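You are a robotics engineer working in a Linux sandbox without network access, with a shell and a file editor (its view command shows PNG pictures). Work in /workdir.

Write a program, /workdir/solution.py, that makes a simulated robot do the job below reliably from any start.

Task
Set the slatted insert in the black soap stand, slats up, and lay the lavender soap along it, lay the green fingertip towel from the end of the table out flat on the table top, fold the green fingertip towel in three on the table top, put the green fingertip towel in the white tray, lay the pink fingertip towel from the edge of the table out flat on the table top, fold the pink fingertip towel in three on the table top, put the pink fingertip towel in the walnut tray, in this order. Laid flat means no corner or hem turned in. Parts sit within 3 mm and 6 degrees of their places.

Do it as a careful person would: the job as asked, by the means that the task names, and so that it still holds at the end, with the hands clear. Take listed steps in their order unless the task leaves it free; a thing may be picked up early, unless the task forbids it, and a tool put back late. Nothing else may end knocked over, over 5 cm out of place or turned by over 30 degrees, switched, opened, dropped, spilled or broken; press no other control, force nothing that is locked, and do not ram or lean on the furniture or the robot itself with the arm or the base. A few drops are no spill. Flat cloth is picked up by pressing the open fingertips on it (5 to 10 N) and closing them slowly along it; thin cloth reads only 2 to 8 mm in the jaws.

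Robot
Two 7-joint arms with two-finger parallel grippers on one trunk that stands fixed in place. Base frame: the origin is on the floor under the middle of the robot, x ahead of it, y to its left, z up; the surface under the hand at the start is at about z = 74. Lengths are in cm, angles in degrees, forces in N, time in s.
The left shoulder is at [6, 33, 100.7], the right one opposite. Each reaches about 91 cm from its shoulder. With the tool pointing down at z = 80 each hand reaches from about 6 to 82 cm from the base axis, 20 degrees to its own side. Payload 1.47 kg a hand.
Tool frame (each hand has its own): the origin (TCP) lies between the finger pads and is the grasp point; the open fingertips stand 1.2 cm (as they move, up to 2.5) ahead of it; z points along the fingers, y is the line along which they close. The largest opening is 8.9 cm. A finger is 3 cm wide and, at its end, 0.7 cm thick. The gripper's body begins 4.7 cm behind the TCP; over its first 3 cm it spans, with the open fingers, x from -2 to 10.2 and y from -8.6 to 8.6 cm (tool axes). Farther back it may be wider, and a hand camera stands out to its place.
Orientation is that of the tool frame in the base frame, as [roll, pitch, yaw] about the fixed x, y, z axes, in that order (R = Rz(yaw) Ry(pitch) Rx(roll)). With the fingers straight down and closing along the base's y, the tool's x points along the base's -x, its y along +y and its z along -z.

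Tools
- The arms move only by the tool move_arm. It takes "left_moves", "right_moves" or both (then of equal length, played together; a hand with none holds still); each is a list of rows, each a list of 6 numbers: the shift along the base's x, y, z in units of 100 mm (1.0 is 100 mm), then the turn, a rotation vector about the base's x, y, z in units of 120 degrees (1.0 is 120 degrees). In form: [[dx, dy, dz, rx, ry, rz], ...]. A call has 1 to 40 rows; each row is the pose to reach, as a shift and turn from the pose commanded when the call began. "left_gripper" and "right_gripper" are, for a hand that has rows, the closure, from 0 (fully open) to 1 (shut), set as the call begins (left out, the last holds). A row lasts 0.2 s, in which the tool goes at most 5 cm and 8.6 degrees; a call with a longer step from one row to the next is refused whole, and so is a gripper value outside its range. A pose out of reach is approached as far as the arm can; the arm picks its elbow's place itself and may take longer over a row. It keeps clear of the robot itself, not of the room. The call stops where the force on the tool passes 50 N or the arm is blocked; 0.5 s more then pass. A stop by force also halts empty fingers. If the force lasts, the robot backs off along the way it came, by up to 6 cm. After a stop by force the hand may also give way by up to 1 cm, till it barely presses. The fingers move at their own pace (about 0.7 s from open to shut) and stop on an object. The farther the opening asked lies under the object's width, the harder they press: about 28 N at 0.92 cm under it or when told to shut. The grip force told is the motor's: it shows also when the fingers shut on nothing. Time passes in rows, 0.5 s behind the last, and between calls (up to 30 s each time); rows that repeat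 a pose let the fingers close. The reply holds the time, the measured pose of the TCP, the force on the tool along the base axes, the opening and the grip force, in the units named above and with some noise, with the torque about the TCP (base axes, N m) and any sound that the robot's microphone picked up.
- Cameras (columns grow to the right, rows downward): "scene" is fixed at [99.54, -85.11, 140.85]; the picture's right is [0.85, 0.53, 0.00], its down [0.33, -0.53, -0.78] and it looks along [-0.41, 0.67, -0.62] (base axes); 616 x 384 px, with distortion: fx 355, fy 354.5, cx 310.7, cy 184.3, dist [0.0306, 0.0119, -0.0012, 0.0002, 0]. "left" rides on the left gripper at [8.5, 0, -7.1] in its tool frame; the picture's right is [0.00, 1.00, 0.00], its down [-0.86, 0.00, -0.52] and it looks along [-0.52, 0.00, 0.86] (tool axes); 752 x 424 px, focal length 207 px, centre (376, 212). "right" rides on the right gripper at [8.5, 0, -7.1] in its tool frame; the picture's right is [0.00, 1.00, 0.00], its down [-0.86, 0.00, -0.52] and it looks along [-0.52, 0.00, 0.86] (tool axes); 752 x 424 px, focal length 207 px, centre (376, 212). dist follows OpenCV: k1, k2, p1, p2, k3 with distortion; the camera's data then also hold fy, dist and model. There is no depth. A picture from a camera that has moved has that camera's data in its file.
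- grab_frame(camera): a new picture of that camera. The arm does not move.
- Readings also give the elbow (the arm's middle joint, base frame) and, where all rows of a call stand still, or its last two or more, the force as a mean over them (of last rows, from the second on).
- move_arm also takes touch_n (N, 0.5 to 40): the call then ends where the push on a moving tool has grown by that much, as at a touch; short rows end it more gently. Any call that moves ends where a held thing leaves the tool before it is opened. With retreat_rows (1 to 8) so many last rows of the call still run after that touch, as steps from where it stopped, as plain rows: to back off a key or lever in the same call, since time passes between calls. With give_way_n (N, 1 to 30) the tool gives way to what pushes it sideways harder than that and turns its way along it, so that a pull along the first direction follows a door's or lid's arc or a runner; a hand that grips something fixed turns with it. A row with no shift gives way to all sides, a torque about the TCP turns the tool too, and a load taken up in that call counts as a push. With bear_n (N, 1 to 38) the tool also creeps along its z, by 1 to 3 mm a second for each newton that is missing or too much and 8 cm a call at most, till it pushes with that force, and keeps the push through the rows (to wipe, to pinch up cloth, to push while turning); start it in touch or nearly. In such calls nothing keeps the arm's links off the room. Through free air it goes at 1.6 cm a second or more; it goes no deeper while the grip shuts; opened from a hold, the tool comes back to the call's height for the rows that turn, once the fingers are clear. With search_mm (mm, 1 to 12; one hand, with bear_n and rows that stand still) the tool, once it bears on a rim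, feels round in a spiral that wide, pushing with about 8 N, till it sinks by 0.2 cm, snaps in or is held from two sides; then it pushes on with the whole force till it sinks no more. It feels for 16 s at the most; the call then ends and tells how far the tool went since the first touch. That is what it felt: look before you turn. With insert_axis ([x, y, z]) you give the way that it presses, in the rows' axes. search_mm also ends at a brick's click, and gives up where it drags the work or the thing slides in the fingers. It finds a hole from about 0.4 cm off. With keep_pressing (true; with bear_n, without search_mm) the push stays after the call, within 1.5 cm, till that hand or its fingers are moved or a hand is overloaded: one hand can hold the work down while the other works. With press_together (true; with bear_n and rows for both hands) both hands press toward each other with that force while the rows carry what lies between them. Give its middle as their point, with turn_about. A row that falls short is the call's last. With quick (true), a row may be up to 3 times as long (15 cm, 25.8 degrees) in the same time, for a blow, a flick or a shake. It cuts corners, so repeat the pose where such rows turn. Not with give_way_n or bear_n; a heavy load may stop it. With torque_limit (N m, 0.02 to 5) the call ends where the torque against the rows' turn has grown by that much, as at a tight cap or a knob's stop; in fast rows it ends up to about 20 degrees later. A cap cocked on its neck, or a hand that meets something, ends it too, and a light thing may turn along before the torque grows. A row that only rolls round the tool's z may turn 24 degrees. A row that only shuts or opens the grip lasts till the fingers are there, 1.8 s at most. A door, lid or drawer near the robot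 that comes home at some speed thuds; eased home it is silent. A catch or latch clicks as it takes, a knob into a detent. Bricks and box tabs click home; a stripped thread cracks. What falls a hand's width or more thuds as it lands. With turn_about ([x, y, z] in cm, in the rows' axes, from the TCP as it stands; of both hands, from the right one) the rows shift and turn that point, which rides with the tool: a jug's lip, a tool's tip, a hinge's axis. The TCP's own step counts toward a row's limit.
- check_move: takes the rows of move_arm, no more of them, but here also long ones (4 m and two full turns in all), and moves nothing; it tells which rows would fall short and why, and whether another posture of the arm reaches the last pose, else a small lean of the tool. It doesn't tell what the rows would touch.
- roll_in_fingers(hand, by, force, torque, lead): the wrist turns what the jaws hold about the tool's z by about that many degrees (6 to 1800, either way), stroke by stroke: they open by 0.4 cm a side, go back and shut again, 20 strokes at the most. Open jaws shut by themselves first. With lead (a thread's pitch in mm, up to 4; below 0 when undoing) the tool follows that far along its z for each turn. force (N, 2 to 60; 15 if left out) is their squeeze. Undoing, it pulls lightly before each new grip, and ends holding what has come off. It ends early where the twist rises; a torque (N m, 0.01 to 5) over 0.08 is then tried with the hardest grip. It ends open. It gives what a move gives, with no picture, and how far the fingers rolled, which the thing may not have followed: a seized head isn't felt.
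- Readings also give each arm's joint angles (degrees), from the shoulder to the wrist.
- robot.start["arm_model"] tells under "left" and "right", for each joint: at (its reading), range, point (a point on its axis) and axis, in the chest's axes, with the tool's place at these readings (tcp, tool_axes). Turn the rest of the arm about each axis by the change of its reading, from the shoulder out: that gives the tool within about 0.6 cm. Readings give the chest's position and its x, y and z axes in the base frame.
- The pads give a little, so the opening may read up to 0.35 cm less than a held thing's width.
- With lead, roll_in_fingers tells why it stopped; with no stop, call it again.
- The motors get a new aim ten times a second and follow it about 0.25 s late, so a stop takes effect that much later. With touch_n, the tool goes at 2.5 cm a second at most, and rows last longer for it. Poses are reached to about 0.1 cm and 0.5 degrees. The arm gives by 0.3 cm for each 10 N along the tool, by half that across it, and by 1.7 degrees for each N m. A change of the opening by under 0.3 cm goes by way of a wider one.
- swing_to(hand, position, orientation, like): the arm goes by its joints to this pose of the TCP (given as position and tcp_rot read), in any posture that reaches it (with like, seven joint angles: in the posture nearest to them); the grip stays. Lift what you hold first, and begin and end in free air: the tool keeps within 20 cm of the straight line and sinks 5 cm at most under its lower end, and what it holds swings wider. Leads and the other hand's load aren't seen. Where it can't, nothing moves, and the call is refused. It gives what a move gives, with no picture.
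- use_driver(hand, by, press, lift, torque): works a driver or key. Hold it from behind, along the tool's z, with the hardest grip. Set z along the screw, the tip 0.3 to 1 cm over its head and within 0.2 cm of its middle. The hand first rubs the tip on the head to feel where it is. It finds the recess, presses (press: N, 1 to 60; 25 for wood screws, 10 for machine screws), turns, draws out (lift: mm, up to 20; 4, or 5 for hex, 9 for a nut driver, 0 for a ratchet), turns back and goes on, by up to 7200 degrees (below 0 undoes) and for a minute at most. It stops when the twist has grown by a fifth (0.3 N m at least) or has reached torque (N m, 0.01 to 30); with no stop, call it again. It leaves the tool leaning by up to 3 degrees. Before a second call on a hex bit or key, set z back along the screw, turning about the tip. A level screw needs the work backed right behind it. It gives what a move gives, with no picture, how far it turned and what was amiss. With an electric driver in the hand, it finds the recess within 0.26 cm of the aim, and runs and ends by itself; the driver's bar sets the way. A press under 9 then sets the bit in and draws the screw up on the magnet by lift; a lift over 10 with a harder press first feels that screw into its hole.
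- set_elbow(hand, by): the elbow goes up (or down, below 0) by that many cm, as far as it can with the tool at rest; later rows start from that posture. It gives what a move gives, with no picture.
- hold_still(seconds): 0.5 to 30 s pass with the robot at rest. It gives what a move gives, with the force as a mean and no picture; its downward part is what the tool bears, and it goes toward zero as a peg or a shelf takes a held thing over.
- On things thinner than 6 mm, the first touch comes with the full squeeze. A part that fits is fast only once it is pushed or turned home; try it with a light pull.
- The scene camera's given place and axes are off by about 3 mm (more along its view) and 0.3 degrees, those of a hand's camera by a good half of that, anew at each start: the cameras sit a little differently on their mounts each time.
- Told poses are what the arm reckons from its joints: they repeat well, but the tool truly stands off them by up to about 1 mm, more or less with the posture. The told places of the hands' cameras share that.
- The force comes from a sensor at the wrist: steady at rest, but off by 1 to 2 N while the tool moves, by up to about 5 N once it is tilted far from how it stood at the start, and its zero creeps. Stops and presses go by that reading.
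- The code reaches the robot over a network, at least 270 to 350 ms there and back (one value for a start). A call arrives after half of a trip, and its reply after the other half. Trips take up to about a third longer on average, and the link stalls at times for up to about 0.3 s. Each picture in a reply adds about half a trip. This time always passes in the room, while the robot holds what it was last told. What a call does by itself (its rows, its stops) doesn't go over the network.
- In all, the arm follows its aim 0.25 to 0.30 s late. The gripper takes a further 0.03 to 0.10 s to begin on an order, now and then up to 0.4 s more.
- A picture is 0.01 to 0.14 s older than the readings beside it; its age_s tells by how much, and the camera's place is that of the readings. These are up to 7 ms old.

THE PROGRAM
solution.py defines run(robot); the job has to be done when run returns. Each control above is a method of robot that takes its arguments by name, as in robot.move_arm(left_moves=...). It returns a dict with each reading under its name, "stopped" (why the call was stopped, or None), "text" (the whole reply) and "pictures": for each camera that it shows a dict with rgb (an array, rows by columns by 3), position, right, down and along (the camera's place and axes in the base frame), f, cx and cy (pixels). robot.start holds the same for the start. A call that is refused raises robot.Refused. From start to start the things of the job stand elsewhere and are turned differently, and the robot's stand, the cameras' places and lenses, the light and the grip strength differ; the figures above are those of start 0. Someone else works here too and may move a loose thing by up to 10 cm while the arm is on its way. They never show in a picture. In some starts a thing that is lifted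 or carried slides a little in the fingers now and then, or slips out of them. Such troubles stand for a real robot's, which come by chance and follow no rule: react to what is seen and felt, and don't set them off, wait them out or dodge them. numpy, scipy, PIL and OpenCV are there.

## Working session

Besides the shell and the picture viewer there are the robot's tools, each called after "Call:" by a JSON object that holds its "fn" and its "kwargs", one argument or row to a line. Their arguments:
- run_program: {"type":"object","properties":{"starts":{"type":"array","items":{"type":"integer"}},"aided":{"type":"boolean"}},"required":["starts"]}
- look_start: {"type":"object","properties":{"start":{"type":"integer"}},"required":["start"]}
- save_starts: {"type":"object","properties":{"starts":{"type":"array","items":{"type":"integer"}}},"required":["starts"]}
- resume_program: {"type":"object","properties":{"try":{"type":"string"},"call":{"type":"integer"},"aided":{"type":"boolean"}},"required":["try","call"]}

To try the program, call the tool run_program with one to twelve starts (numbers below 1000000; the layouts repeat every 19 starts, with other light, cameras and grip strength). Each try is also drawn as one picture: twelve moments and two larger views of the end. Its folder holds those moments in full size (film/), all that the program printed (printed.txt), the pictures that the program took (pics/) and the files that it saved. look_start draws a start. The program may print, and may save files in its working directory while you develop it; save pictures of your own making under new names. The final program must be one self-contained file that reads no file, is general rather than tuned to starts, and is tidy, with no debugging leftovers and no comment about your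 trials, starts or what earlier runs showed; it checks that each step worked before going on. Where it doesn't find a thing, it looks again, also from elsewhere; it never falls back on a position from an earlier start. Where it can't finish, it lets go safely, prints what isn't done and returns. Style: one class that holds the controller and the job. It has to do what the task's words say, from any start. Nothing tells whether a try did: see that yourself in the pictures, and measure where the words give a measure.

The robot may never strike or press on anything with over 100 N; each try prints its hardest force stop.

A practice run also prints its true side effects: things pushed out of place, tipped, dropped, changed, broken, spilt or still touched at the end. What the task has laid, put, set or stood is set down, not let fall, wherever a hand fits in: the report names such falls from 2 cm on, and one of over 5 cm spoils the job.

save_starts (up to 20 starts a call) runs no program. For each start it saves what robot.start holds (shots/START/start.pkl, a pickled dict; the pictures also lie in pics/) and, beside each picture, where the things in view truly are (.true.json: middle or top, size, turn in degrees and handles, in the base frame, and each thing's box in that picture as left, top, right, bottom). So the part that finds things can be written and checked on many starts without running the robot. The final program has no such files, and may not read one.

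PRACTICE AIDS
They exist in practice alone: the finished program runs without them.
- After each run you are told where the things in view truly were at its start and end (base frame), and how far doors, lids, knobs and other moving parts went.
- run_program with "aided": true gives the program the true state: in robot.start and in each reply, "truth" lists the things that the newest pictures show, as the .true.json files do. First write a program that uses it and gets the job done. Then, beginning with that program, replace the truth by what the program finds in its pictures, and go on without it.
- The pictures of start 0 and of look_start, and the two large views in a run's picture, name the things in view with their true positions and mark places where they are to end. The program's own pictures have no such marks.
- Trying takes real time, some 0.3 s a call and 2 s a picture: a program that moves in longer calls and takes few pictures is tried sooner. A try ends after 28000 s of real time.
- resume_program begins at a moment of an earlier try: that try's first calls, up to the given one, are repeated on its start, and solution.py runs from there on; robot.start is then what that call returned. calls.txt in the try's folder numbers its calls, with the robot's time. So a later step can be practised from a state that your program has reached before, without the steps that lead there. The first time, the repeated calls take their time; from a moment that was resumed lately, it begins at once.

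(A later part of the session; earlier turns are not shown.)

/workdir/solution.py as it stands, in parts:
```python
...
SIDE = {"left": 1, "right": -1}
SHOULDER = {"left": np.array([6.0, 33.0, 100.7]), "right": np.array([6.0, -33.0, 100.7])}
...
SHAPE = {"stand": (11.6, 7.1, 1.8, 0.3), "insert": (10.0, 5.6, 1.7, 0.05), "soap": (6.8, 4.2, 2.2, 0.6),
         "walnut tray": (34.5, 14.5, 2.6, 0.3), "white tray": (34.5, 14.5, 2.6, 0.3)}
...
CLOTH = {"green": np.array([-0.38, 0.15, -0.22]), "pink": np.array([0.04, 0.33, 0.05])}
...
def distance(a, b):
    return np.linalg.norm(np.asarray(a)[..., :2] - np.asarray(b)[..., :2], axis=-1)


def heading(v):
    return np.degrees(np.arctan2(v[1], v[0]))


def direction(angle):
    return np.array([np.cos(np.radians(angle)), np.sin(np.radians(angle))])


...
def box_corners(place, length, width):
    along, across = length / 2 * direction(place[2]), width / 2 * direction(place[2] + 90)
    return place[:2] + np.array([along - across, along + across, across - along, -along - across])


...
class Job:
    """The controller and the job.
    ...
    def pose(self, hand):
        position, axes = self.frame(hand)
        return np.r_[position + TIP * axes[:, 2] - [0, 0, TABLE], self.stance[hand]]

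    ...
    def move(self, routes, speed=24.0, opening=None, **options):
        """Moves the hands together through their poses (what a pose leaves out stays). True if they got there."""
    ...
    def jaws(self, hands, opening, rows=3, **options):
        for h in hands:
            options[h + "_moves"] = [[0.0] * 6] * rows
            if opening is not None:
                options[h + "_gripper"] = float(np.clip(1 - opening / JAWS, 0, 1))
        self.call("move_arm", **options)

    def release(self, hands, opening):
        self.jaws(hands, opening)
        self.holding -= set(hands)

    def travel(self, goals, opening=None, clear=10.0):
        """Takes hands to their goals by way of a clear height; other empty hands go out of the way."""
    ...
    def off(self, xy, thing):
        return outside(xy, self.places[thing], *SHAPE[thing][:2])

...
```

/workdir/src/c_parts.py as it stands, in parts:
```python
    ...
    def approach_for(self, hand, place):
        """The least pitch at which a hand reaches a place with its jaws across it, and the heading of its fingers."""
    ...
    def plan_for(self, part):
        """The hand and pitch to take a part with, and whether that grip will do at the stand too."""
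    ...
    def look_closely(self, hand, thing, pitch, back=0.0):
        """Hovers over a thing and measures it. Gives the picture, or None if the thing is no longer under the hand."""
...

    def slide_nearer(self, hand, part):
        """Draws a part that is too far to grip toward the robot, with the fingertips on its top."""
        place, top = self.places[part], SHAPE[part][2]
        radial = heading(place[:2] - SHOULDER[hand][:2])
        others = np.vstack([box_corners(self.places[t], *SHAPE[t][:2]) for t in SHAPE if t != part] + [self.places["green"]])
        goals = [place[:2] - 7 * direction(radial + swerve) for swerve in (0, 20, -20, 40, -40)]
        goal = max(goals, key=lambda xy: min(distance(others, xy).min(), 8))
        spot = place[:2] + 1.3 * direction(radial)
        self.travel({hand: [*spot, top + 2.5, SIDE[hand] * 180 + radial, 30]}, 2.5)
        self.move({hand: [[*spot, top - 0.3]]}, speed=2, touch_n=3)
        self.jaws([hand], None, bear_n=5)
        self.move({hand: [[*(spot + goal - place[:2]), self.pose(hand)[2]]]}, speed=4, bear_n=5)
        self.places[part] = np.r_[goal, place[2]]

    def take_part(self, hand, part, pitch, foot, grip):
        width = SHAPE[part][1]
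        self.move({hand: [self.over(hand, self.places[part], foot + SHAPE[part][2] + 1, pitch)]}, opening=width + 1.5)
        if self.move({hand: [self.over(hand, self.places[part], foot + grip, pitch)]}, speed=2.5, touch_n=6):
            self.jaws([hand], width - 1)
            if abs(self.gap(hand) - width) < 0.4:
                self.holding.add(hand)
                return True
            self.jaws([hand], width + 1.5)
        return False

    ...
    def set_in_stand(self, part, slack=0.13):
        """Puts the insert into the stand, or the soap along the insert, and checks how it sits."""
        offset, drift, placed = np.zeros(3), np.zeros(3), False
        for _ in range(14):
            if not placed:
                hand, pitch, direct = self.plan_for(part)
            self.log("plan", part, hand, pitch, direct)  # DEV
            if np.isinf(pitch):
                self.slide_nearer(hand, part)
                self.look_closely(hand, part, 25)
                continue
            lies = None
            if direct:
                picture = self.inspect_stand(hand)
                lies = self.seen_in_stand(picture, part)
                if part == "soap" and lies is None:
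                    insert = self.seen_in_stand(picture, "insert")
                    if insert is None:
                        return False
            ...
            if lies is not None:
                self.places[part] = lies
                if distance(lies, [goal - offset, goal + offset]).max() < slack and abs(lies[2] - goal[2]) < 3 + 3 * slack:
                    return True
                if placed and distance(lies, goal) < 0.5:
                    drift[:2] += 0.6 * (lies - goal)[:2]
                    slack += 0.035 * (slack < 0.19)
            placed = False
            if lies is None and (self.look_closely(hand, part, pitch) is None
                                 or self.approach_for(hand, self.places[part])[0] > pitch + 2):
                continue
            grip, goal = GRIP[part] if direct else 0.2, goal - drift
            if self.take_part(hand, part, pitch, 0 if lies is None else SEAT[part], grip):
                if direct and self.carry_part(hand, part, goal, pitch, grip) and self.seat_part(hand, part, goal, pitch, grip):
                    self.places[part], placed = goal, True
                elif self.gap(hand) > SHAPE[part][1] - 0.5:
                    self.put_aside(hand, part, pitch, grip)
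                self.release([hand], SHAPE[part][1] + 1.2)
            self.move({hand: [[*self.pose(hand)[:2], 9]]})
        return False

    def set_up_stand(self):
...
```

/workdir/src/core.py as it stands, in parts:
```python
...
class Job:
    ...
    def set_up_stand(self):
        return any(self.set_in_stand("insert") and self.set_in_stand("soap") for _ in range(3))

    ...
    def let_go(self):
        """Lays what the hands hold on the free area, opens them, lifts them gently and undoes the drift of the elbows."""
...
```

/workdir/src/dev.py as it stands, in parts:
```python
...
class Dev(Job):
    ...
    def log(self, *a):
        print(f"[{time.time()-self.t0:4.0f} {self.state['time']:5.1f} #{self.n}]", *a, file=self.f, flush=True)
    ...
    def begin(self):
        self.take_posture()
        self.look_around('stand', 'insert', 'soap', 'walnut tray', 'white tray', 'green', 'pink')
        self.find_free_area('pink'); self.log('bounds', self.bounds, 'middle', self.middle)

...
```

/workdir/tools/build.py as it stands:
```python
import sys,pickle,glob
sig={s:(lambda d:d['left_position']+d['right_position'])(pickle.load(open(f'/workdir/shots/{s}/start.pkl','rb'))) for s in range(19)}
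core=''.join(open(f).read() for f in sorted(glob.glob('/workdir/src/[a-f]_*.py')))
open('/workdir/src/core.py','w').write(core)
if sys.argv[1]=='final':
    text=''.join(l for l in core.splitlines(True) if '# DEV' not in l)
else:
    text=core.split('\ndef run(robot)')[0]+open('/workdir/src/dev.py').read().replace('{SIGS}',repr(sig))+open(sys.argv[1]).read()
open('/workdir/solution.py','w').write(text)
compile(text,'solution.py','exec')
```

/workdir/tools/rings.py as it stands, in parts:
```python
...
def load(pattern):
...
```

View /workdir/view/a.png

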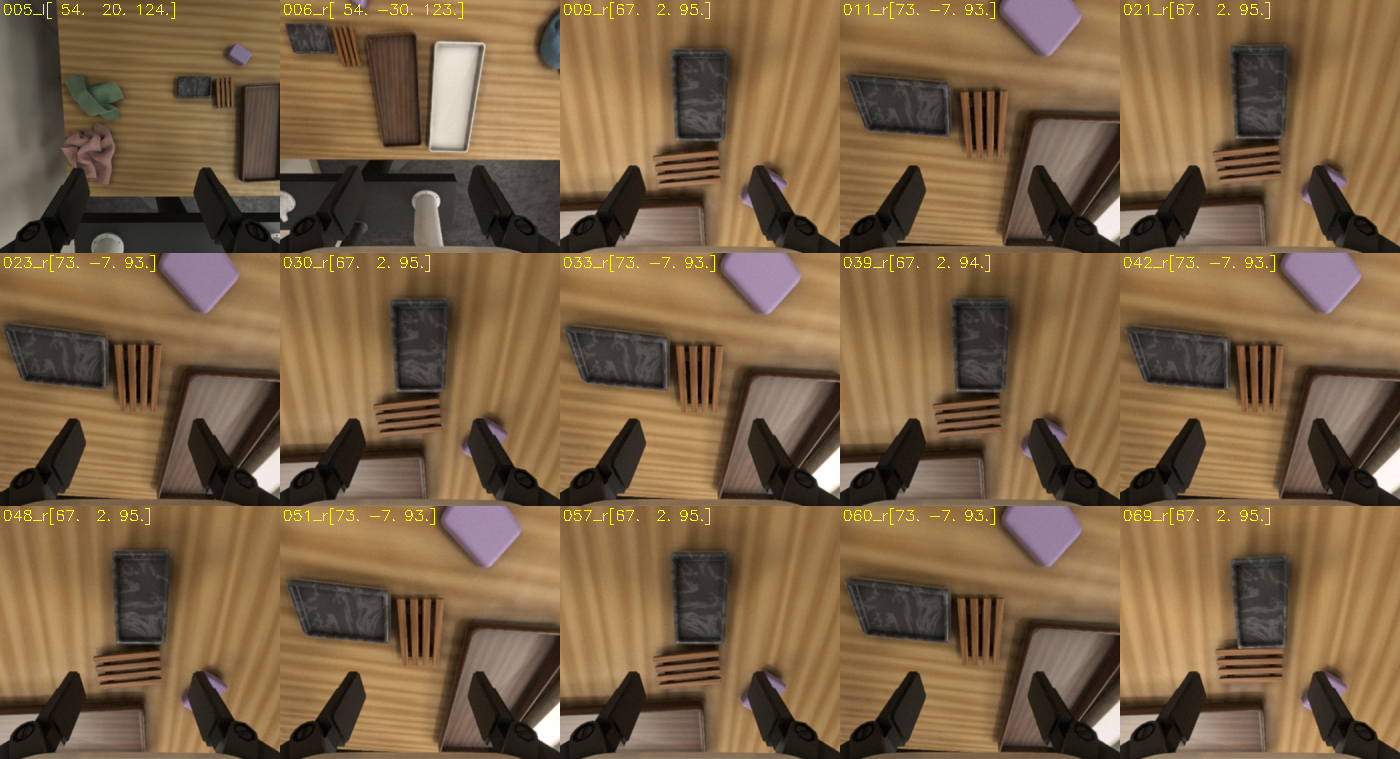

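```bash
cd /workdir && python3 - <<'EOF'
def sub(f,a,b):
    s=open(f).read(); assert s.count(a)==1,(f,a,s.count(a)); open(f,'w').write(s.replace(a,b))
f='src/c_parts.py'; s=open(f).read()
a=s.index('    def slide_nearer'); b=s.index('    def take_part')
s=s[:a]+'''    def space_round(self, part, place, length, width):
        """How far a rectangle at this place stays from all things but the part."""
        points = np.vstack([box_corners(place, a * length, b * width) for a in (0, 0.5, 1) for b in (0, 1)])
        return min(*(self.off(points, thing).min() for thing in SHAPE if thing != part),
                   *(distance(points[:, None], self.places[colour]).min() + 1 for colour in CLOTH))

    def finger_room(self, part, place):
        return self.space_round(part, place, 3, SHAPE[part][1] + 3)

    def hemmed_in(self, part):
        """True if a part lies on the table too close beside something for a finger to pass."""
        place = self.places[part]
        return self.finger_room(part, place) < 0.7 and self.space_round(part, place, *SHAPE[part][:2]) > -0.5

    def slide_part(self, hand, part):
        """Draws a part that cannot be gripped where it lies to a nearer, open spot, with the fingertips on its top."""
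        place, (length, width, top, _) = self.places[part], SHAPE[part]
        radial = heading(place[:2] - SHOULDER[hand][:2])
        choices = []
        for swerve in range(-90, 91, 10):
            shift = np.r_[-7 * direction(radial + swerve), 0]
            passage = min(self.space_round(part, place + share * shift, length, width) for share in (0.25, 0.5, 0.75, 1))
            choices.append((2 * min(passage, 1.5) + min(self.finger_room(part, place + shift), 2) - abs(swerve) / 60, shift))
        shift = max(choices, key=lambda choice: choice[0])[1]
        self.log("slide", part, shift, self.finger_room(part, place), self.finger_room(part, place + shift))  # DEV
        spot = place[:2] + 1.3 * direction(radial)
        self.travel({hand: [*spot, top + 2.5, SIDE[hand] * 180 + radial, 30]}, 2.5)
        self.move({hand: [[*spot, top - 0.3]]}, speed=2, touch_n=3)
        self.jaws([hand], None, bear_n=5)
        self.move({hand: [[*(spot + shift[:2]), self.pose(hand)[2]]]}, speed=4, bear_n=5)
        self.move({hand: [[*self.pose(hand)[:2], 6]]}, speed=10)
        self.places[part] = place + shift
        self.look_closely(hand, part, 25)

'''+s[b:]
open(f,'w').write(s)
sub(f,'''        offset, drift, placed = np.zeros(3), np.zeros(3), False
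''','''        offset, drift, placed, misses = np.zeros(3), np.zeros(3), False, 0
''')
sub(f,'''                self.slide_nearer(hand, part)
                self.look_closely(hand, part, 25)
''','''                self.slide_part(hand, part)
''')
sub(f,'''            if lies is None and (self.look_closely(hand, part, pitch) is None
                                 or self.approach_for(hand, self.places[part])[0] > pitch + 2):
                continue
''','''            if lies is None:
                if self.look_closely(hand, part, pitch) is None or self.approach_for(hand, self.places[part])[0] > pitch + 2:
                    continue
                if misses >= (0 if self.hemmed_in(part) else 3):
                    self.slide_part(hand, part)
                    misses = -1
                    continue
''')
sub(f,'''                self.release([hand], SHAPE[part][1] + 1.2)
''','''                self.release([hand], SHAPE[part][1] + 1.2)
            else:
                misses += 1
''')
EOF
python3 tools/build.py final && sed -n '/def set_in_stand/,/def set_up_stand/p' solution.py && cat > tools/t_plan.py <<'EOF'
import numpy as np,importlib.util,glob,json
spec=importlib.util.spec_from_file_location('s','/workdir/solution.py'); S=importlib.util.module_from_spec(spec); spec.loader.exec_module(S)
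class R: start={}
J=S.Job(R)
for s in range(19):
    L=[t for f in glob.glob(f'/workdir/shots/{s}/pics/*.true.json') for t in json.load(open(f))['things']]; T={t['name']:t for t in L}
    o=np.array(T['table top']['top'][:2])-[70,-30.5]; P=lambda t:np.r_[t.get('centre',t.get('top'))[:2],t['yaw']]
    J.places={'insert':P(T['slatted insert']),'soap':P(T['lavender soap']),'walnut tray':P(T['tray walnut']),'white tray':P(T['tray white']),'stand':np.r_[o+[67,-8.5],90]}
    c=np.array([S.direction(a) for a in range(0,360,5)]); J.places['green']=o+[63.7,25.4]+9*c; J.places['pink']=o+[41,24]+10*c
    a=(round(J.finger_room('insert',J.places['insert']),1),J.plan_for('insert')); J.places['insert']=J.places['stand']
    print(s,*map(str,a),round(J.finger_room('soap',J.places['soap']),1),J.plan_for('soap'))
EOF
python3 tools/t_plan.py
```

```text
    def set_in_stand(self, part, slack=0.13):
        """Puts the insert into the stand, or the soap along the insert, and checks how it sits."""
        offset, drift, placed, misses = np.zeros(3), np.zeros(3), False, 0
        for _ in range(14):
            if not placed:
                hand, pitch, direct = self.plan_for(part)
            if np.isinf(pitch):
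                self.slide_part(hand, part)
                continue
            lies = None
            if direct:
                picture = self.inspect_stand(hand)
                lies = self.seen_in_stand(picture, part)
                if part == "soap" and lies is None:
                    insert = self.seen_in_stand(picture, "insert")
                    if insert is None:
                        return False
                    offset = (insert - self.places["stand"]) / 2
            goal = self.places["stand"] + offset
            if lies is not None:
                self.places[part] = lies
                if distance(lies, [goal - offset, goal + offset]).max() < slack and abs(lies[2] - goal[2]) < 3 + 3 * slack:
                    return True
                if placed and distance(lies, goal) < 0.5:
                    drift[:2] += 0.6 * (lies - goal)[:2]
                    slack += 0.035 * (slack < 0.19)
            placed = False
            if lies is None:
                if self.look_closely(hand, part, pitch) is None or self.approach_for(hand, self.places[part])[0] > pitch + 2:
                    continue
                if misses >= (0 if self.hemmed_in(part) else 3):
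                    self.slide_part(hand, part)
                    misses = -1
                    continue
            grip, goal = GRIP[part] if direct else 0.2, goal - drift
            if self.take_part(hand, part, pitch, 0 if lies is None else SEAT[part], grip):
                if direct and self.carry_part(hand, part, goal, pitch, grip) and self.seat_part(hand, part, goal, pitch, grip):
                    self.places[part], placed = goal, True
                elif self.gap(hand) > SHAPE[part][1] - 0.5:
                    self.put_aside(hand, part, pitch, grip)
                self.release([hand], SHAPE[part][1] + 1.2)
            else:
                misses += 1
            self.move({hand: [[*self.pose(hand)[:2], 9]]})
        return False

    def set_up_stand(self):
0 7.6 ('right', 30, False) 1.7 ('right', 0, True)
1 2.2 ('right', 0, True) 7.6 ('left', 0, False)
2 6.0 ('left', 0, True) 2.1 ('right', 0, True)
3 12.4 ('left', 16, False) 2.6 ('right', 0, True)
4 4.4 ('left', 0, True) 4.0 ('right', 4, True)
5 5.1 ('left', 0, True) 2.2 ('left', inf, False)
6 5.1 ('left', 0, True) 3.0 ('right', 0, True)
7 4.7 ('left', inf, False) 4.2 ('left', 0, True)
8 6.7 ('left', inf, False) 3.9 ('left', 0, True)
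9 3.5 ('left', 0, True) 4.8 ('right', 0, True)
10 8.0 ('left', inf, False) 1.4 ('right', 0, True)
11 4.3 ('left', 0, True) 4.0 ('right', 0, True)
12 5.4 ('left', 0, True) 1.9 ('right', 0, True)
13 3.1 ('right', 0, True) 3.1 ('right', 0, True)
14 7.4 ('left', 0, True) 4.1 ('right', 12, True)
15 8.1 ('left', 0, True) 5.3 ('right', 0, True)
16 4.6 ('right', 0, True) 2.6 ('right', 0, True)
17 0.3 ('right', 0, True) 5.5 ('right', 12, True)
18 7.1 ('right', 0, True) 5.1 ('right', 0, True)
```

```bash
cd /workdir && cat > exp/e19.py <<'EOF'

def run(robot):
    J = Dev(robot); J.begin(); ok = J.set_up_stand(); J.let_go()
    log = open('log.txt').read()
    print(ok, 'slides', log.count('] slide'), 'seatings', log.count('] rest'), 'plans', log.count('] plan'))
EOF
python3 tools/build.py exp/e19.py
```

```text
(no output)
```

Call:
{"fn": "run_program", "kwargs": {
  "starts": [264,283,302,271,273,274,276,285],
  "aided": true
}}

```text
start 264: the program ran to its end; ended at 109 s after 49 calls; force stops 0; side effects: none; picture: runs/048_start264/film.png
truly, at the start (base frame, cm): slatted insert middle [65.1, -9.0, 74.8], turned -173.0 degrees; lavender soap middle [77.4, -13.0, 75.1], turned -122.0 degrees; fingertip towel middle [63.7, 35.4, 76.5], its own corners [[68.5, 34.6, 74.3], [63.5, 26.5, 74.3], [56.8, 27.4, 74.3], [71.7, 39.7, 74.3]], 23% lying open; table top top [70.0, -20.5, 74.0], turned -90.0 degrees; tray white top [48.8, -41.3, 74.6], turned -2.0 degrees; fingertip towel middle [44.9, 37.8, 75.8], its own corners [[48.0, 45.1, 74.3], [54.6, 35.6, 74.3], [32.8, 35.0, 74.3], [46.4, 42.2, 75.8]], 36% lying open; tray walnut top [50.9, -23.0, 74.6], turned 3.0 degrees; blue pyjama top middle [67.4, -74.9, 76.9], its own corners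 (two of the hem, then the upper outer ends) [[72.2, -76.9, 74.2], [65.7, -76.4, 74.1], [58.9, -77.0, 74.1], [73.9, -71.2, 74.1]], the middle of its top edge [61.9, -73.5, 76.2], 20% lying open; white tray middle [48.8, -41.3, 75.3], turned -2.0 degrees
truly, at the end (base frame, cm): slatted insert middle [67.0, 1.5, 75.8], turned -90.0 degrees; lavender soap middle [67.1, 1.5, 77.8], turned -90.0 degrees; fingertip towel middle [63.7, 35.4, 76.5], its own corners [[68.5, 34.6, 74.3], [63.5, 26.5, 74.3], [56.8, 27.4, 74.3], [71.7, 39.7, 74.3]], 23% lying open; table top top [70.0, -20.5, 74.0], turned -90.0 degrees; tray white top [48.8, -41.3, 74.6], turned -2.0 degrees; fingertip towel middle [44.9, 37.8, 75.8], its own corners [[48.0, 45.1, 74.3], [54.6, 35.6, 74.3], [32.8, 35.0, 74.3], [46.4, 42.2, 75.8]], 36% lying open; tray walnut top [50.9, -23.0, 74.6], turned 3.0 degrees; walnut tray middle [50.9, -23.0, 75.3], turned 3.0 degrees; white tray middle [48.8, -41.3, 75.3], turned -2.0 degrees; soap stand middle [67.0, 1.5, 74.9], turned -90.0 degrees
True slides 1 seatings 2 plans 5

start 283: the program ran to its end; ended at 186 s after 87 calls; force stops 0; side effects: none; picture: runs/048_start283/film.png
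truly, at the start (base frame, cm): slatted insert middle [65.1, -9.0, 74.8], turned -174.0 degrees; lavender soap middle [77.4, -13.0, 75.1], turned -122.0 degrees; fingertip towel middle [63.7, 35.3, 76.5], its own corners [[68.6, 34.5, 74.3], [63.5, 26.4, 74.3], [56.8, 27.4, 74.3], [71.7, 39.6, 74.3]], 23% lying open; table top top [70.0, -20.5, 74.0], turned -90.0 degrees; tray white top [48.8, -41.3, 74.6], turned -2.0 degrees; fingertip towel middle [44.9, 37.7, 75.8], its own corners [[48.1, 45.1, 74.3], [54.6, 35.6, 74.3], [32.9, 35.0, 74.3], [46.5, 42.2, 75.8]], 36% lying open; tray walnut top [50.8, -23.0, 74.6], turned 3.0 degrees; blue pyjama top middle [67.4, -75.0, 76.9], its own corners (two of the hem, then the upper outer ends) [[72.2, -77.0, 74.2], [65.6, -76.4, 74.1], [58.8, -77.0, 74.1], [73.9, -71.2, 74.1]], the middle of its top edge [61.9, -73.5, 76.2], 20% lying open; white tray middle [48.8, -41.3, 75.3], turned -2.0 degrees
truly, at the end (base frame, cm): slatted insert middle [67.0, 1.4, 75.8], turned 89.0 degrees; lavender soap middle [67.0, 1.5, 77.8], turned -91.0 degrees; fingertip towel middle [63.7, 35.3, 76.5], its own corners [[68.6, 34.5, 74.3], [63.5, 26.4, 74.3], [56.8, 27.4, 74.3], [71.7, 39.6, 74.3]], 23% lying open; table top top [70.0, -20.5, 74.0], turned -90.0 degrees; tray white top [48.8, -41.3, 74.6], turned -2.0 degrees; fingertip towel middle [44.9, 37.7, 75.8], its own corners [[48.1, 45.1, 74.3], [54.6, 35.6, 74.3], [32.9, 35.0, 74.3], [46.5, 42.2, 75.8]], 36% lying open; tray walnut top [50.8, -23.0, 74.6], turned 3.0 degrees; walnut tray middle [50.8, -23.0, 75.3], turned 3.0 degrees; white tray middle [48.8, -41.3, 75.3], turned -2.0 degrees; soap stand middle [67.0, 1.5, 74.9], turned -90.0 degrees
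True slides 2 seatings 3 plans 10

start 302: the program ran to its end; ended at 208 s after 102 calls; force stops 0; side effects: none; picture: runs/048_start302/film.png
truly, at the start (base frame, cm): slatted insert middle [65.1, -9.0, 74.8], turned -173.0 degrees; lavender soap middle [77.4, -13.0, 75.1], turned -122.0 degrees; fingertip towel middle [63.7, 35.4, 76.5], its own corners [[68.5, 34.6, 74.3], [63.5, 26.5, 74.3], [56.8, 27.4, 74.3], [71.7, 39.7, 74.3]], 23% lying open; table top top [70.0, -20.5, 74.0], turned -90.0 degrees; tray white top [48.8, -41.3, 74.6], turned -2.0 degrees; fingertip towel middle [44.9, 37.8, 75.8], its own corners [[48.0, 45.1, 74.3], [54.6, 35.6, 74.3], [32.8, 35.0, 74.3], [46.4, 42.2, 75.8]], 36% lying open; tray walnut top [50.9, -23.0, 74.6], turned 3.0 degrees; walnut tray middle [50.9, -23.0, 75.3], turned 3.0 degrees; white tray middle [48.8, -41.3, 75.3], turned -2.0 degrees; soap stand middle [67.0, 1.5, 74.9], turned -90.0 degrees
truly, at the end (base frame, cm): slatted insert middle [67.1, 1.5, 75.8], turned -90.0 degrees; lavender soap middle [67.0, 1.5, 77.8], turned 90.0 degrees; fingertip towel middle [63.7, 35.4, 76.5], its own corners [[68.5, 34.6, 74.3], [63.5, 26.5, 74.3], [56.8, 27.4, 74.3], [71.7, 39.7, 74.3]], 23% lying open; table top top [70.0, -20.5, 74.0], turned -90.0 degrees; tray white top [48.8, -41.3, 74.6], turned -2.0 degrees; fingertip towel middle [44.9, 37.8, 75.8], its own corners [[48.0, 45.1, 74.3], [54.6, 35.6, 74.3], [32.8, 35.0, 74.3], [46.4, 42.2, 75.8]], 36% lying open; tray walnut top [50.9, -23.0, 74.6], turned 3.0 degrees; walnut tray middle [50.9, -23.0, 75.3], turned 3.0 degrees; white tray middle [48.8, -41.3, 75.3], turned -2.0 degrees; soap stand middle [67.0, 1.5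, 74.9], turned -90.0 degrees
True slides 2 seatings 4 plans 11

start 271: the program ran to its end; ended at 102 s after 45 calls; force stops 0; side effects: none; picture: runs/048_start271/film.png
truly, at the start (base frame, cm): slatted insert middle [61.5, 18.3, 74.8], turned -45.0 degrees; lavender soap middle [76.0, 10.2, 75.1], turned 77.0 degrees; fingertip towel middle [63.7, 35.4, 76.5], its own corners [[68.5, 34.6, 74.3], [63.5, 26.5, 74.3], [56.8, 27.4, 74.3], [71.7, 39.7, 74.3]], 23% lying open; table top top [70.0, -20.5, 74.0], turned -90.0 degrees; tray white top [52.7, -42.6, 74.6], turned 3.0 degrees; fingertip towel middle [40.0, 33.2, 76.0], its own corners [[43.3, 40.8, 74.3], [49.0, 32.9, 74.3], [28.0, 28.2, 74.3], [41.1, 38.5, 76.7]], 34% lying open; tray walnut top [50.4, -22.9, 74.6], turned 7.0 degrees; walnut tray middle [50.4, -22.9, 75.3], turned 7.0 degrees; soap stand middle [67.0, 1.5, 74.9], turned -90.0 degrees; white tray middle [52.7, -42.6, 75.3], turned 3.0 degrees
truly, at the end (base frame, cm): slatted insert middle [67.1, 1.5, 75.8], turned -90.0 degrees; lavender soap middle [67.1, 1.6, 77.8], turned 89.0 degrees; fingertip towel middle [63.7, 35.4, 76.5], its own corners [[68.5, 34.6, 74.3], [63.5, 26.5, 74.3], [56.8, 27.4, 74.3], [71.7, 39.7, 74.3]], 23% lying open; table top top [70.0, -20.5, 74.0], turned -90.0 degrees; tray white top [52.7, -42.6, 74.6], turned 3.0 degrees; fingertip towel middle [40.0, 33.2, 76.0], its own corners [[43.3, 40.8, 74.3], [49.0, 32.9, 74.3], [28.0, 28.2, 74.3], [41.1, 38.5, 76.7]], 34% lying open; tray walnut top [50.4, -22.9, 74.6], turned 7.0 degrees; walnut tray middle [50.4, -22.9, 75.3], turned 7.0 degrees; white tray middle [52.7, -42.6, 75.3], turned 3.0 degrees; soap stand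 middle [67.0, 1.5, 74.9], turned -90.0 degrees
True slides 1 seatings 2 plans 5

start 273: the program ran to its end; ended at 122 s after 52 calls; force stops 0; side effects: none; picture: runs/048_start273/film.png
truly, at the start (base frame, cm): slatted insert middle [79.6, 5.3, 74.8], turned 53.0 degrees; lavender soap middle [57.4, 2.7, 75.1], turned -6.0 degrees; fingertip towel middle [63.7, 35.4, 76.5], its own corners [[68.5, 34.6, 74.3], [63.5, 26.5, 74.3], [56.8, 27.4, 74.3], [71.7, 39.7, 74.3]], 23% lying open; table top top [70.0, -20.5, 74.0], turned -90.0 degrees; tray white top [47.1, -42.2, 74.6], turned 4.0 degrees; fingertip towel middle [40.0, 33.2, 76.0], its own corners [[43.3, 40.8, 74.3], [49.0, 32.9, 74.3], [28.0, 28.2, 74.3], [41.1, 38.5, 76.7]], 34% lying open; tray walnut top [49.6, -22.2, 74.6], turned -2.0 degrees; walnut tray middle [49.6, -22.2, 75.3], turned -2.0 degrees; soap stand middle [67.0, 1.5, 74.9], turned -90.0 degrees; white tray middle [47.1, -42.2, 75.3], turned 4.0 degrees
truly, at the end (base frame, cm): slatted insert middle [67.1, 1.5, 75.8], turned -90.0 degrees; lavender soap middle [67.0, 1.5, 77.8], turned -90.0 degrees; fingertip towel middle [63.7, 35.4, 76.5], its own corners [[68.5, 34.6, 74.3], [63.5, 26.5, 74.3], [56.8, 27.4, 74.3], [71.7, 39.7, 74.3]], 23% lying open; table top top [70.0, -20.5, 74.0], turned -90.0 degrees; tray white top [47.1, -42.2, 74.6], turned 4.0 degrees; fingertip towel middle [40.0, 33.2, 76.0], its own corners [[43.3, 40.8, 74.3], [49.0, 32.9, 74.3], [28.0, 28.2, 74.3], [41.1, 38.5, 76.7]], 34% lying open; tray walnut top [49.6, -22.2, 74.6], turned -2.0 degrees; walnut tray middle [49.6, -22.2, 75.3], turned -2.0 degrees; white tray middle [47.1, -42.2, 75.3], turned 4.0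 degrees; soap stand middle [67.0, 1.5, 74.9], turned -90.0 degrees
True slides 2 seatings 2 plans 6

start 274: the program ran to its end; ended at 112 s after 56 calls; force stops 0; side effects: none; picture: runs/048_start274/film.png
truly, at the start (base frame, cm): slatted insert middle [81.8, 9.1, 74.8], turned -71.0 degrees; lavender soap middle [60.2, 12.8, 75.1], turned 88.0 degrees; fingertip towel middle [63.7, 35.4, 76.5], its own corners [[68.5, 34.6, 74.3], [63.5, 26.5, 74.3], [56.8, 27.4, 74.3], [71.7, 39.7, 74.3]], 23% lying open; table top top [70.0, -20.5, 74.0], turned -90.0 degrees; tray white top [53.1, -43.8, 74.6], turned 0.0 degrees; fingertip towel middle [44.6, 33.1, 75.9], its own corners [[48.1, 40.7, 74.3], [54.2, 32.7, 74.3], [32.6, 30.2, 74.3], [41.7, 46.8, 74.3]], 40% lying open; tray walnut top [51.0, -23.2, 74.6], turned -6.0 degrees; walnut tray middle [51.0, -23.2, 75.3], turned -6.0 degrees; soap stand middle [67.0, 1.5, 74.9], turned -90.0 degrees
truly, at the end (base frame, cm): slatted insert middle [67.0, 1.6, 75.8], turned -90.0 degrees; lavender soap middle [67.0, 1.7, 77.8], turned 90.0 degrees; fingertip towel middle [63.7, 35.4, 76.5], its own corners [[68.5, 34.6, 74.3], [63.5, 26.5, 74.3], [56.8, 27.4, 74.3], [71.7, 39.7, 74.3]], 23% lying open; table top top [70.0, -20.5, 74.0], turned -90.0 degrees; tray white top [53.1, -43.8, 74.6], turned 0.0 degrees; fingertip towel middle [44.6, 33.1, 75.9], its own corners [[48.1, 40.7, 74.3], [54.2, 32.7, 74.3], [32.6, 30.2, 74.3], [41.7, 46.8, 74.3]], 40% lying open; tray walnut top [51.0, -23.2, 74.6], turned -6.0 degrees; walnut tray middle [51.0, -23.2, 75.3], turned -6.0 degrees; white tray middle [53.1, -43.8, 75.3], turned 0.0 degrees; soap stand middle [67.0, 1.5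, 74.9], turned -90.0 degrees
True slides 1 seatings 3 plans 6

start 276: the program ran to its end; ended at 124 s after 55 calls; force stops 0; side effects: none; picture: runs/048_start276/film.png
truly, at the start (base frame, cm): slatted insert middle [79.4, 6.1, 74.8], turned -123.0 degrees; lavender soap middle [63.7, -19.5, 75.1], turned 12.0 degrees; fingertip towel middle [63.7, 25.4, 76.5], its own corners [[68.5, 24.6, 74.3], [63.5, 16.5, 74.3], [56.8, 17.4, 74.3], [71.7, 29.7, 74.3]], 23% lying open; table top top [70.0, -30.5, 74.0], turned -90.0 degrees; tray white top [53.6, -52.1, 74.6], turned 0.0 degrees; fingertip towel middle [40.0, 23.2, 76.0], its own corners [[43.3, 30.8, 74.3], [49.0, 22.9, 74.3], [28.0, 18.2, 74.3], [41.1, 28.5, 76.7]], 34% lying open; tray walnut top [46.4, -34.8, 74.6], turned -1.0 degrees; walnut tray middle [46.4, -34.8, 75.3], turned -1.0 degrees; soap stand middle [67.0, -8.5, 74.9], turned -90.0 degrees; white tray middle [53.6, -52.1, 75.3], turned 0.0 degrees
truly, at the end (base frame, cm): slatted insert middle [67.0, -8.5, 75.8], turned -90.0 degrees; lavender soap middle [67.0, -8.5, 77.8], turned 90.0 degrees; fingertip towel middle [63.7, 25.4, 76.5], its own corners [[68.5, 24.6, 74.3], [63.5, 16.5, 74.3], [56.8, 17.4, 74.3], [71.7, 29.7, 74.3]], 23% lying open; table top top [70.0, -30.5, 74.0], turned -90.0 degrees; tray white top [53.6, -52.1, 74.6], turned 0.0 degrees; fingertip towel middle [40.0, 23.2, 76.0], its own corners [[43.3, 30.8, 74.3], [49.0, 22.9, 74.3], [28.0, 18.2, 74.3], [41.1, 28.5, 76.7]], 34% lying open; tray walnut top [46.4, -34.8, 74.6], turned -1.0 degrees; walnut tray middle [46.4, -34.8, 75.3], turned -1.0 degrees; soap stand middle [67.0, -8.5, 74.9], turned -90.0 degrees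; white tray middle [53.6, -52.1, 75.3], turned 0.0 degrees
True slides 1 seatings 2 plans 6

start 285: the program ran to its end; ended at 137 s after 62 calls; force stops 0; side effects: none; picture: runs/048_start285/film.png
truly, at the start (base frame, cm): slatted insert middle [81.0, 1.1, 74.8], turned 19.0 degrees; lavender soap middle [64.5, -19.9, 75.1], turned -33.0 degrees; fingertip towel middle [63.7, 25.4, 76.5], its own corners [[68.5, 24.6, 74.3], [63.5, 16.5, 74.3], [56.8, 17.4, 74.3], [71.7, 29.7, 74.3]], 23% lying open; table top top [70.0, -30.5, 74.0], turned -90.0 degrees; tray white top [54.7, -52.9, 74.6], turned -2.0 degrees; fingertip towel middle [40.0, 23.2, 76.0], its own corners [[43.3, 30.8, 74.3], [49.0, 22.9, 74.3], [28.0, 18.2, 74.3], [41.1, 28.5, 76.7]], 34% lying open; tray walnut top [48.0, -33.2, 74.6], turned 2.0 degrees; walnut tray middle [48.0, -33.2, 75.3], turned 2.0 degrees; soap stand middle [67.0, -8.5, 74.9], turned -90.0 degrees
truly, at the end (base frame, cm): slatted insert middle [67.0, -8.4, 75.8], turned 90.0 degrees; lavender soap middle [67.0, -8.3, 77.8], turned 91.0 degrees; fingertip towel middle [63.7, 25.4, 76.5], its own corners [[68.5, 24.6, 74.3], [63.5, 16.5, 74.3], [56.8, 17.4, 74.3], [71.7, 29.7, 74.3]], 23% lying open; table top top [70.0, -30.5, 74.0], turned -90.0 degrees; tray white top [54.7, -52.9, 74.6], turned -2.0 degrees; fingertip towel middle [40.0, 23.2, 76.0], its own corners [[43.3, 30.8, 74.3], [49.0, 22.9, 74.3], [28.0, 18.2, 74.3], [41.1, 28.5, 76.7]], 34% lying open; tray walnut top [48.0, -33.2, 74.6], turned 2.0 degrees; walnut tray middle [48.0, -33.2, 75.3], turned 2.0 degrees; soap stand middle [67.0, -8.5, 74.9], turned -90.0 degrees; white tray middle [54.7, -52.9,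 75.3], turned -2.0 degrees
True slides 0 seatings 3 plans 6
```

```bash
cd /workdir && for r in 283 302; do echo == $r; grep -E '\] (plan|slide|held|rest|in stand|close (insert|soap))|take_part' runs/048_start$r/log.txt | sed 's/^\[ *[0-9]* *[0-9.]* /[/; s/take_part<set_in_stand/take/; s/set_in_stand//' | cut -c1-110; done
```

```text
== 283
[#5] plan insert right 2 True
[#7] in stand insert 0.47 [-0.63  0.52  0.18]
[#9] close insert 1.19 [65.14 -9.2   6.4 ] [65.   -8.75  5.  ]
[#9] slide insert [-7.   -0.23  0.  ] 0.42076374127627236 1.6290716370572298
[#16] close insert 0.36 [57.32 -8.55 -1.21] [58.15 -9.43  6.4 ]
[#16] plan insert left 0 True
[#18] in stand insert 0.49 [-0.58 -0.39  0.31]
[#20] close insert 0.91 [58.66 -3.1   4.33] [60.33 -3.29  3.92]
[#20] plan insert left 0 True
[#22] in stand insert 0.5 [ 0.4  -0.36  0.49]
[#24] close insert 1.08 [55.37 -3.36  4.33] [55.4  -3.34  4.15]
[#25] mv take 2 L[55.5, -3.4, 2.8] F[-0.1, -0.7, -0.3] g7.16 
[#26] mv take 5 L[55.3, -3.3, 0.6] F[-0.5, 0.0, 0.2] g7.16 
[#27] mv take 3 L[55.3, -3.4, 0.7] F[-0.5, -0.2, 1.1] g5.6 
[#29] held [ 0.09 -0.02 -0.24]
[#31] rest 1.0400186577781227
[#33] plan insert left 0 True
[#35] in stand insert 1.33 [-0.03 -0.08 -0.86]
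[#35] plan soap right 12 True
[#37] in stand insert 1.31 [-0.03 -0.03 -1.03]
[#39] close soap 1.26 [ 77.6  -13.12  58.42] [ 77.25 -13.25  60.  ]
[#40] mv take 2 R[77.8, -12.7, 3.5] F[0.0, -0.2, 0.4] g5.69 
[#41] mv take 6 R[77.8, -12.8, 0.7] F[-0.3, -0.1, 0.0] g5.69 
[#42] mv take 3 R[77.8, -12.8, 0.8] F[-0.6, -0.5, 0.2] g4.19 
[#45] plan soap right 14 False
[#47] close soap 0.3 [ 76.37 -14.16  70.12] [ 77.6  -13.12  58.42]
[#47] plan soap right 8 True
[#49] in stand insert 1.31 [-0.04 -0.03 -1.03]
[#51] close soap 1.22 [73.6  -6.24 65.49] [73.53 -6.14 65.13]
[#51] slide soap [ 0.2 -7.   0. ] -0.10137085918701771 2.3939878369588996
[#58] close soap 1.27 [ 73.93 -13.2   65.  ] [ 73.79 -13.23  65.49]
[#58] plan soap right 2 True
[#60] in stand insert 1.33 [-0.03 -0.04 -1.03]
[#62] close soap 1.21 [ 73.9  -13.08  65.18] [ 73.94 -13.19  65.18]
[#63] mv take 2 R[73.9, -13.0, 3.2] F[0.3, -0.4, 0.3] g5.69 
[#64] mv take 6 R[73.9, -13.1, 0.5] F[-0.1, -0.1, 0.4] g5.69 
[#65] mv take 3 R[73.9, -13.1, 0.6] F[0.2, 0.2, 1.0] g4.19 
[#67] held [ 0.2   0.22 -0.81]
[#69] rest 0.04914695803874869
[#71] plan soap right 2 True
[#73] in stand soap 1.15 [ 0.04 -0.1  -0.67]
[#74] mv take 2 R[67.2, 1.4, 5.9] F[-0.1, 0.3, -0.1] g5.69 
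[#75] mv take 6 R[67.3, 1.4, 3.3] F[0.0, -0.1, 0.3] g5.69 
[#76] mv take 3 R[67.3, 1.5, 3.3] F[-0.1, 0.6, 1.4] g4.19 
[#78] held [ 0.2  -0.07 -0.45]
[#80] rest 0.13887460092343096
[#82] plan soap right 2 True
[#84] in stand soap 1.16 [ 0.    0.01 -0.83]
== 302
[#5] plan insert right 0 True
[#7] in stand insert 0.5 [-0.62  0.49  0.36]
[#9] close insert 1.21 [65.12 -9.07  6.75] [66.   -8.75  5.  ]
[#9] slide insert [-7.   -0.25  0.  ] 0.25282370330782467 1.6630002312956673
[#16] close insert 0.49 [57.03 -8.66  5.23] [58.13 -9.32  6.75]
[#16] plan insert right 0 True
[#18] in stand insert 0.5 [-0.61 -0.06  0.18]
[#20] close insert 1.15 [56.3  -4.71  7.07] [56.35 -4.65  7.07]
[#21] mv take 2 R[56.4, -4.7, 2.7] F[-0.1, -0.1, 0.6] g7.15 
[#22] mv take 4 R[56.2, -4.7, 0.7] F[-0.2, 0.2, 0.3] g7.15 
[#23] mv take 3 R[56.3, -4.7, 0.7] F[-0.1, 0.0, 0.9] g5.64 
[#25] held [ 0.09 -0.16 -0.33]
[#27] rest 0.04001492623841618
[#29] plan insert right 0 True
[#31] in stand insert 1.42 [-0.05  0.15 -0.18]
[#32] mv take 2 R[67.0, 1.5, 3.6] F[0.0, 0.3, 0.0] g7.07 
[#33] mv take 4 R[67.1, 1.6, 1.7] F[-0.3, -0.2, 0.4] g7.07 
[#34] mv take 3 R[67.1, 1.6, 1.8] F[-0.3, -0.2, 0.3] g5.59 
[#36] held [ 0.05 -0.05 -0.12]
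[#38] rest 0.07001865777812388
[#40] plan insert right 0 True
[#42] in stand insert 1.43 [ 0.06 -0.02  0.31]
[#42] plan soap right 12 True
[#44] in stand insert 1.43 [ 0.07 -0.01  0.18]
[#46] close soap 1.3 [ 77.49 -13.05  58.42] [ 77.25 -13.5   60.  ]
[#47] mv take 2 R[77.6, -12.7, 3.6] F[0.2, 0.2, -0.2] g5.67 
[#48] mv take 6 R[77.7, -12.8, 0.7] F[0.3, 0.1, 0.1] g5.67 
[#49] mv take 3 R[77.7, -12.7, 0.7] F[-0.2, 0.2, 0.1] g3.2 
[#50] mv take 3 R[77.7, -12.7, 0.7] F[-0.2, 0.0, -0.1] g5.67 
[#51] plan soap right 14 False
[#53] close soap 0.32 [ 76.83 -13.99  65.98] [ 77.49 -13.06  58.42]
[#53] plan soap right inf False
[#53] slide soap [-6.81 -1.62  0.  ] 12.346596175776366 8.041626136866984
[#60] close soap 1.34 [ 80.65 -15.21  63.7 ] [ 80.11 -15.31  63.83]
[#60] plan soap right 26 False
[#62] close soap 1.34 [ 80.67 -15.24  63.16] [ 80.65 -15.21  63.7 ]
[#63] mv take 2 R[81.0, -14.7, 4.0] F[0.3, -0.1, 0.2] g5.67 
[#64] mv take 7 R[81.0, -14.6, 0.8] F[0.0, 0.2, 0.2] g5.67 
[#65] mv take 3 R[81.0, -14.6, 0.8] F[0.4, 0.2, 0.4] g4.21 
[#70] plan soap left 0 True
[#72] in stand insert 1.23 [ 0.07 -0.03  0.31]
[#77] close soap 1.14 [46.56  6.05 -0.49] [46.5   6.48  0.  ]
[#78] mv take 2 L[46.6, 6.1, 3.3] F[0.8, 0.2, 0.1] g5.67 
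[#79] mv take 6 L[46.6, 6.1, 0.4] F[0.4, 0.1, 0.0] g5.67 
[#80] mv take 3 L[46.6, 6.1, 0.4] F[0.4, 0.2, 0.4] g4.21 
[#82] held [-0.37  0.08  0.33]
[#84] rest 2.9852385884154842e-05
[#86] plan soap left 0 True
[#88] in stand soap 1.32 [ 0.12 -0.06  0.53]
[#89] mv take 2 L[66.9, 1.7, 6.0] F[1.3, 0.9, 0.3] g5.67 
[#90] mv take 6 L[66.6, 1.2, 3.1] F[0.9, 0.2, 0.1] g5.67 
[#91] mv take 3 L[66.6, 1.2, 3.1] F[0.6, 0.6, 0.6] g4.21 
[#93] held [-0.32  0.26  0.12]
[#95] rest -0.020000000000004903
[#97] plan soap left 0 True
[#99] in stand soap 1.31 [ 0.01 -0.07  0.04]
```

```bash
cd /workdir && for r in 264 283 302 273; do echo == $r; grep -A9 -E '\] slide' runs/048_start$r/log.txt | grep -v ' pic ' | sed 's/^\[ *[0-9]* *[0-9.]* /[/; s/<set_in_stand//' | cut -c1-130 | head -$([ $r = 273 ] && echo 20 || echo 9); done; python3 - <<'EOF'
import pickle,glob
for r in (283,302):
    for f in sorted(glob.glob(f'/workdir/runs/048_start{r}/p0[012]*.pkl')):
        p=pickle.load(open(f,'rb')); print(r,f[-14:-4],[(t['centre'][:2],t['yaw']) for t in p['truth'] if 'insert' in t['name']])
EOF
```

```text
== 264
[#9] slide insert [-6.99 -0.31  0.  ] -0.17830489556115303 1.3425503005573027
[#10] mv travel<slide_part 8 L[42.0, 44.2, 25.1] F[-0.2, 0.1, 0.1] g2.48 R[66.3, -8.1, 4.2] F[0.4, 0.4, 0.5] g2.57 
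[#11] mv slide_part 8 R[66.2, -8.1, 2.5] F[0.2, 0.4, 0.3] g2.57 stopped in row 7 (right hand): TOUCH
[#12] mv slide_part 3 R[66.4, -8.0, 2.5] F[-1.4, 0.2, 4.3] g2.57 
[#13] mv slide_part 10 R[60.4, -8.0, 2.5] F[6.0, 1.0, 13.6] g2.57 
[#14] mv slide_part 2 R[59.6, -8.2, 4.6] F[0.0, 0.0, 0.3] g2.57 
[#15] mv travel<look_closely 5 L[42.0, 44.2, 25.0] F[0.0, 0.5, 0.2] g8.88 R[58.7, -8.9, 9.7] F[0.0, -0.1, 0.0] g8.84 
[#16] close insert 1.1 [58.4  -8.7   6.75] [57.95 -8.89  6.58]
[#16] rough insert 1.76 [58.95 -8.64  5.  ]
== 283
[#9] slide insert [-7.   -0.23  0.  ] 0.42076374127627236 1.6290716370572298
[#10] mv travel<slide_part 7 L[42.0, 43.4, 25.0] F[-0.2, -0.1, 0.3] g2.48 R[66.3, -8.6, 4.2] F[-0.1, -0.3, 0.2] g2.48 
[#11] mv slide_part 7 R[66.3, -8.8, 2.4] F[-0.2, -0.5, 0.6] g2.48 stopped in row 7 (right hand): TOUCH
[#12] mv slide_part 3 R[66.6, -8.6, 2.3] F[0.4, 0.3, 1.8] g2.52 
[#13] mv slide_part 10 R[60.7, -8.7, 2.1] F[4.8, -0.3, 13.7] g2.59 
[#14] mv slide_part 2 R[59.8, -8.8, 4.8] F[0.0, -0.6, -0.4] g2.65 
[#15] mv travel<look_closely 4 L[42.0, 43.5, 25.0] F[-0.3, -0.7, -0.1] g8.84 R[59.0, -9.3, 9.7] F[-0.4, -0.3, -0.1] g8.87 
[#16] close insert 0.36 [57.32 -8.55 -1.21] [58.15 -9.43  6.4 ]
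[#16] rough insert 0.54 [61.9  -2.68 10.  ]
== 302
[#9] slide insert [-7.   -0.25  0.  ] 0.25282370330782467 1.6630002312956673
[#10] mv travel<slide_part 8 L[42.0, 43.7, 25.0] F[0.1, -0.1, -0.2] g2.47 R[66.3, -8.6, 4.2] F[0.4, -0.2, 0.1] g2.47 
[#11] mv slide_part 7 R[66.3, -8.6, 2.5] F[0.4, -0.2, 0.3] g2.47 stopped in row 6 (right hand): TOUCH
[#12] mv slide_part 3 R[66.6, -8.4, 2.4] F[-1.1, 0.0, 4.1] g2.52 
[#13] mv slide_part 10 R[60.6, -8.5, 2.3] F[4.9, -0.3, 12.9] g2.6 
[#14] mv slide_part 2 R[59.8, -8.7, 4.7] F[0.1, 0.1, -0.2] g2.6 
[#15] mv travel<look_closely 4 L[42.0, 43.7, 25.0] F[0.3, -0.1, -0.2] g8.84 R[58.9, -9.2, 9.7] F[0.1, 0.1, 0.0] g8.84 
[#16] close insert 0.49 [57.03 -8.66  5.23] [58.13 -9.32  6.75]
[#16] rough insert 1.58 [56.63 -4.57  5.  ]
== 273
[#5] slide insert [-2.3   6.61  0.  ] 4.067281555030772 5.293853080905916
[#6] mv travel<slide_part 13 L[80.7, 4.6, 4.1] F[0.1, -0.4, -0.9] g2.49 R[42.0, -33.4, 25.0] F[0.2, 0.0, -0.2] g2.49 
[#7] mv slide_part 7 L[80.8, 4.5, 2.5] F[0.1, 0.0, -0.1] g2.43 stopped in row 7 (left hand): TOUCH
[#8] mv slide_part 3 L[81.0, 4.4, 2.5] F[-0.7, 0.8, 3.8] g2.49 
[#9] mv slide_part 9 L[79.2, 10.5, 2.4] F[2.2, -3.8, 10.3] g2.49 
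[#10] mv slide_part 2 L[78.8, 10.9, 4.7] F[0.5, 0.2, -0.5] g2.43 
[#11] mv travel<look_closely 12 L[77.7, 12.2, 9.7] F[0.1, -0.4, 0.0] g8.88 R[42.0, -33.4, 25.0] F[0.1, -0.3, -0.2] g8.88 
[#12] close insert 1.11 [77.69 11.95 53.24] [77.2  11.61 55.  ]
[#12] rough insert 1.74 [77.7  11.86 55.  ]
--
[#12] slide insert [-5.64  4.15  0.  ] 5.744304383851355 5.025670149011735
[#13] mv travel<slide_part 13 L[79.0, 11.6, 4.3] F[0.5, 0.4, -0.3] g2.49 R[42.0, -33.3, 25.0] F[0.0, -0.1, 0.0] g2.43 
[#14] mv slide_part 8 L[78.9, 11.6, 2.4] F[0.3, -0.2, -0.2] g2.49 stopped in row 7 (left hand): TOUCH
[#15] mv slide_part 3 L[79.2, 11.6, 2.5] F[-1.7, 0.6, 4.6] g2.49 
[#16] mv slide_part 10 L[74.6, 15.1, 2.5] F[5.4, -2.9, 12.4] g2.49 
[#17] mv slide_part 2 L[73.8, 15.6, 4.3] F[0.3, 0.1, -0.8] g2.49 
[#18] mv travel<look_closely 11 L[72.5, 16.6, 9.7] F[0.1, 0.4, -0.2] g8.88 R[42.0, -33.3, 25.0] F[0.0, -0.1, -0.1] g8.85 
[#19] close insert 1.13 [72.71 15.94 53.74] [72.05 16.1  53.24]
[#19] rough insert 1.83 [72.8 16.1 55. ]
283 /p004_left [([65.1, -9.0], -174.0)]
283 p005_right [([65.1, -9.0], -174.0)]
283 p007_right [([65.1, -9.0], -174.0)]
283 p009_right [([65.1, -9.0], -174.0)]
283 p016_right [([55.4, -3.4], -176.0)]
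283 /p018_left [([55.4, -3.4], -176.0)]
283 /p020_left [([55.4, -3.4], -176.0)]
283 /p022_left [([55.4, -3.4], -176.0)]
283 /p024_left [([55.4, -3.4], -176.0)]
283 /p029_left [([67.1, 1.5], 90.0)]
302 /p004_left [([65.1, -9.0], -173.0)]
302 p005_right [([65.1, -9.0], -173.0)]
302 p007_right [([65.1, -9.0], -173.0)]
302 p009_right [([65.1, -9.0], -173.0)]
302 p016_right [([56.3, -4.6], -173.0)]
302 p018_right [([56.3, -4.6], -173.0)]
302 p020_right [([56.3, -4.6], -173.0)]
302 p025_right [([67.1, 1.4], -90.0)]
```

```bash
cd /workdir && python3 tools/build.py final && cp solution.py final_v6.py && grep -c DEV solution.py; python3 tools/v9.py 'runs/047_*' flat 130 11 && cp view/a.png view/b1.png && python3 tools/v9.py 'runs/047_*' tray 190 13 && cp view/a.png view/b2.png && cat > tools/stack.py <<'EOF'
import cv2,numpy as np
a,b=cv2.imread('/workdir/view/b1.png'),cv2.imread('/workdir/view/b2.png'); w=max(a.shape[1],b.shape[1])
cv2.imwrite('/workdir/view/b.png',np.vstack([np.pad(i,((0,0),(0,w-i.shape[1]),(0,0))) for i in (a,b)]))
EOF
python3 tools/stack.py
```

```text
0
33
26
```

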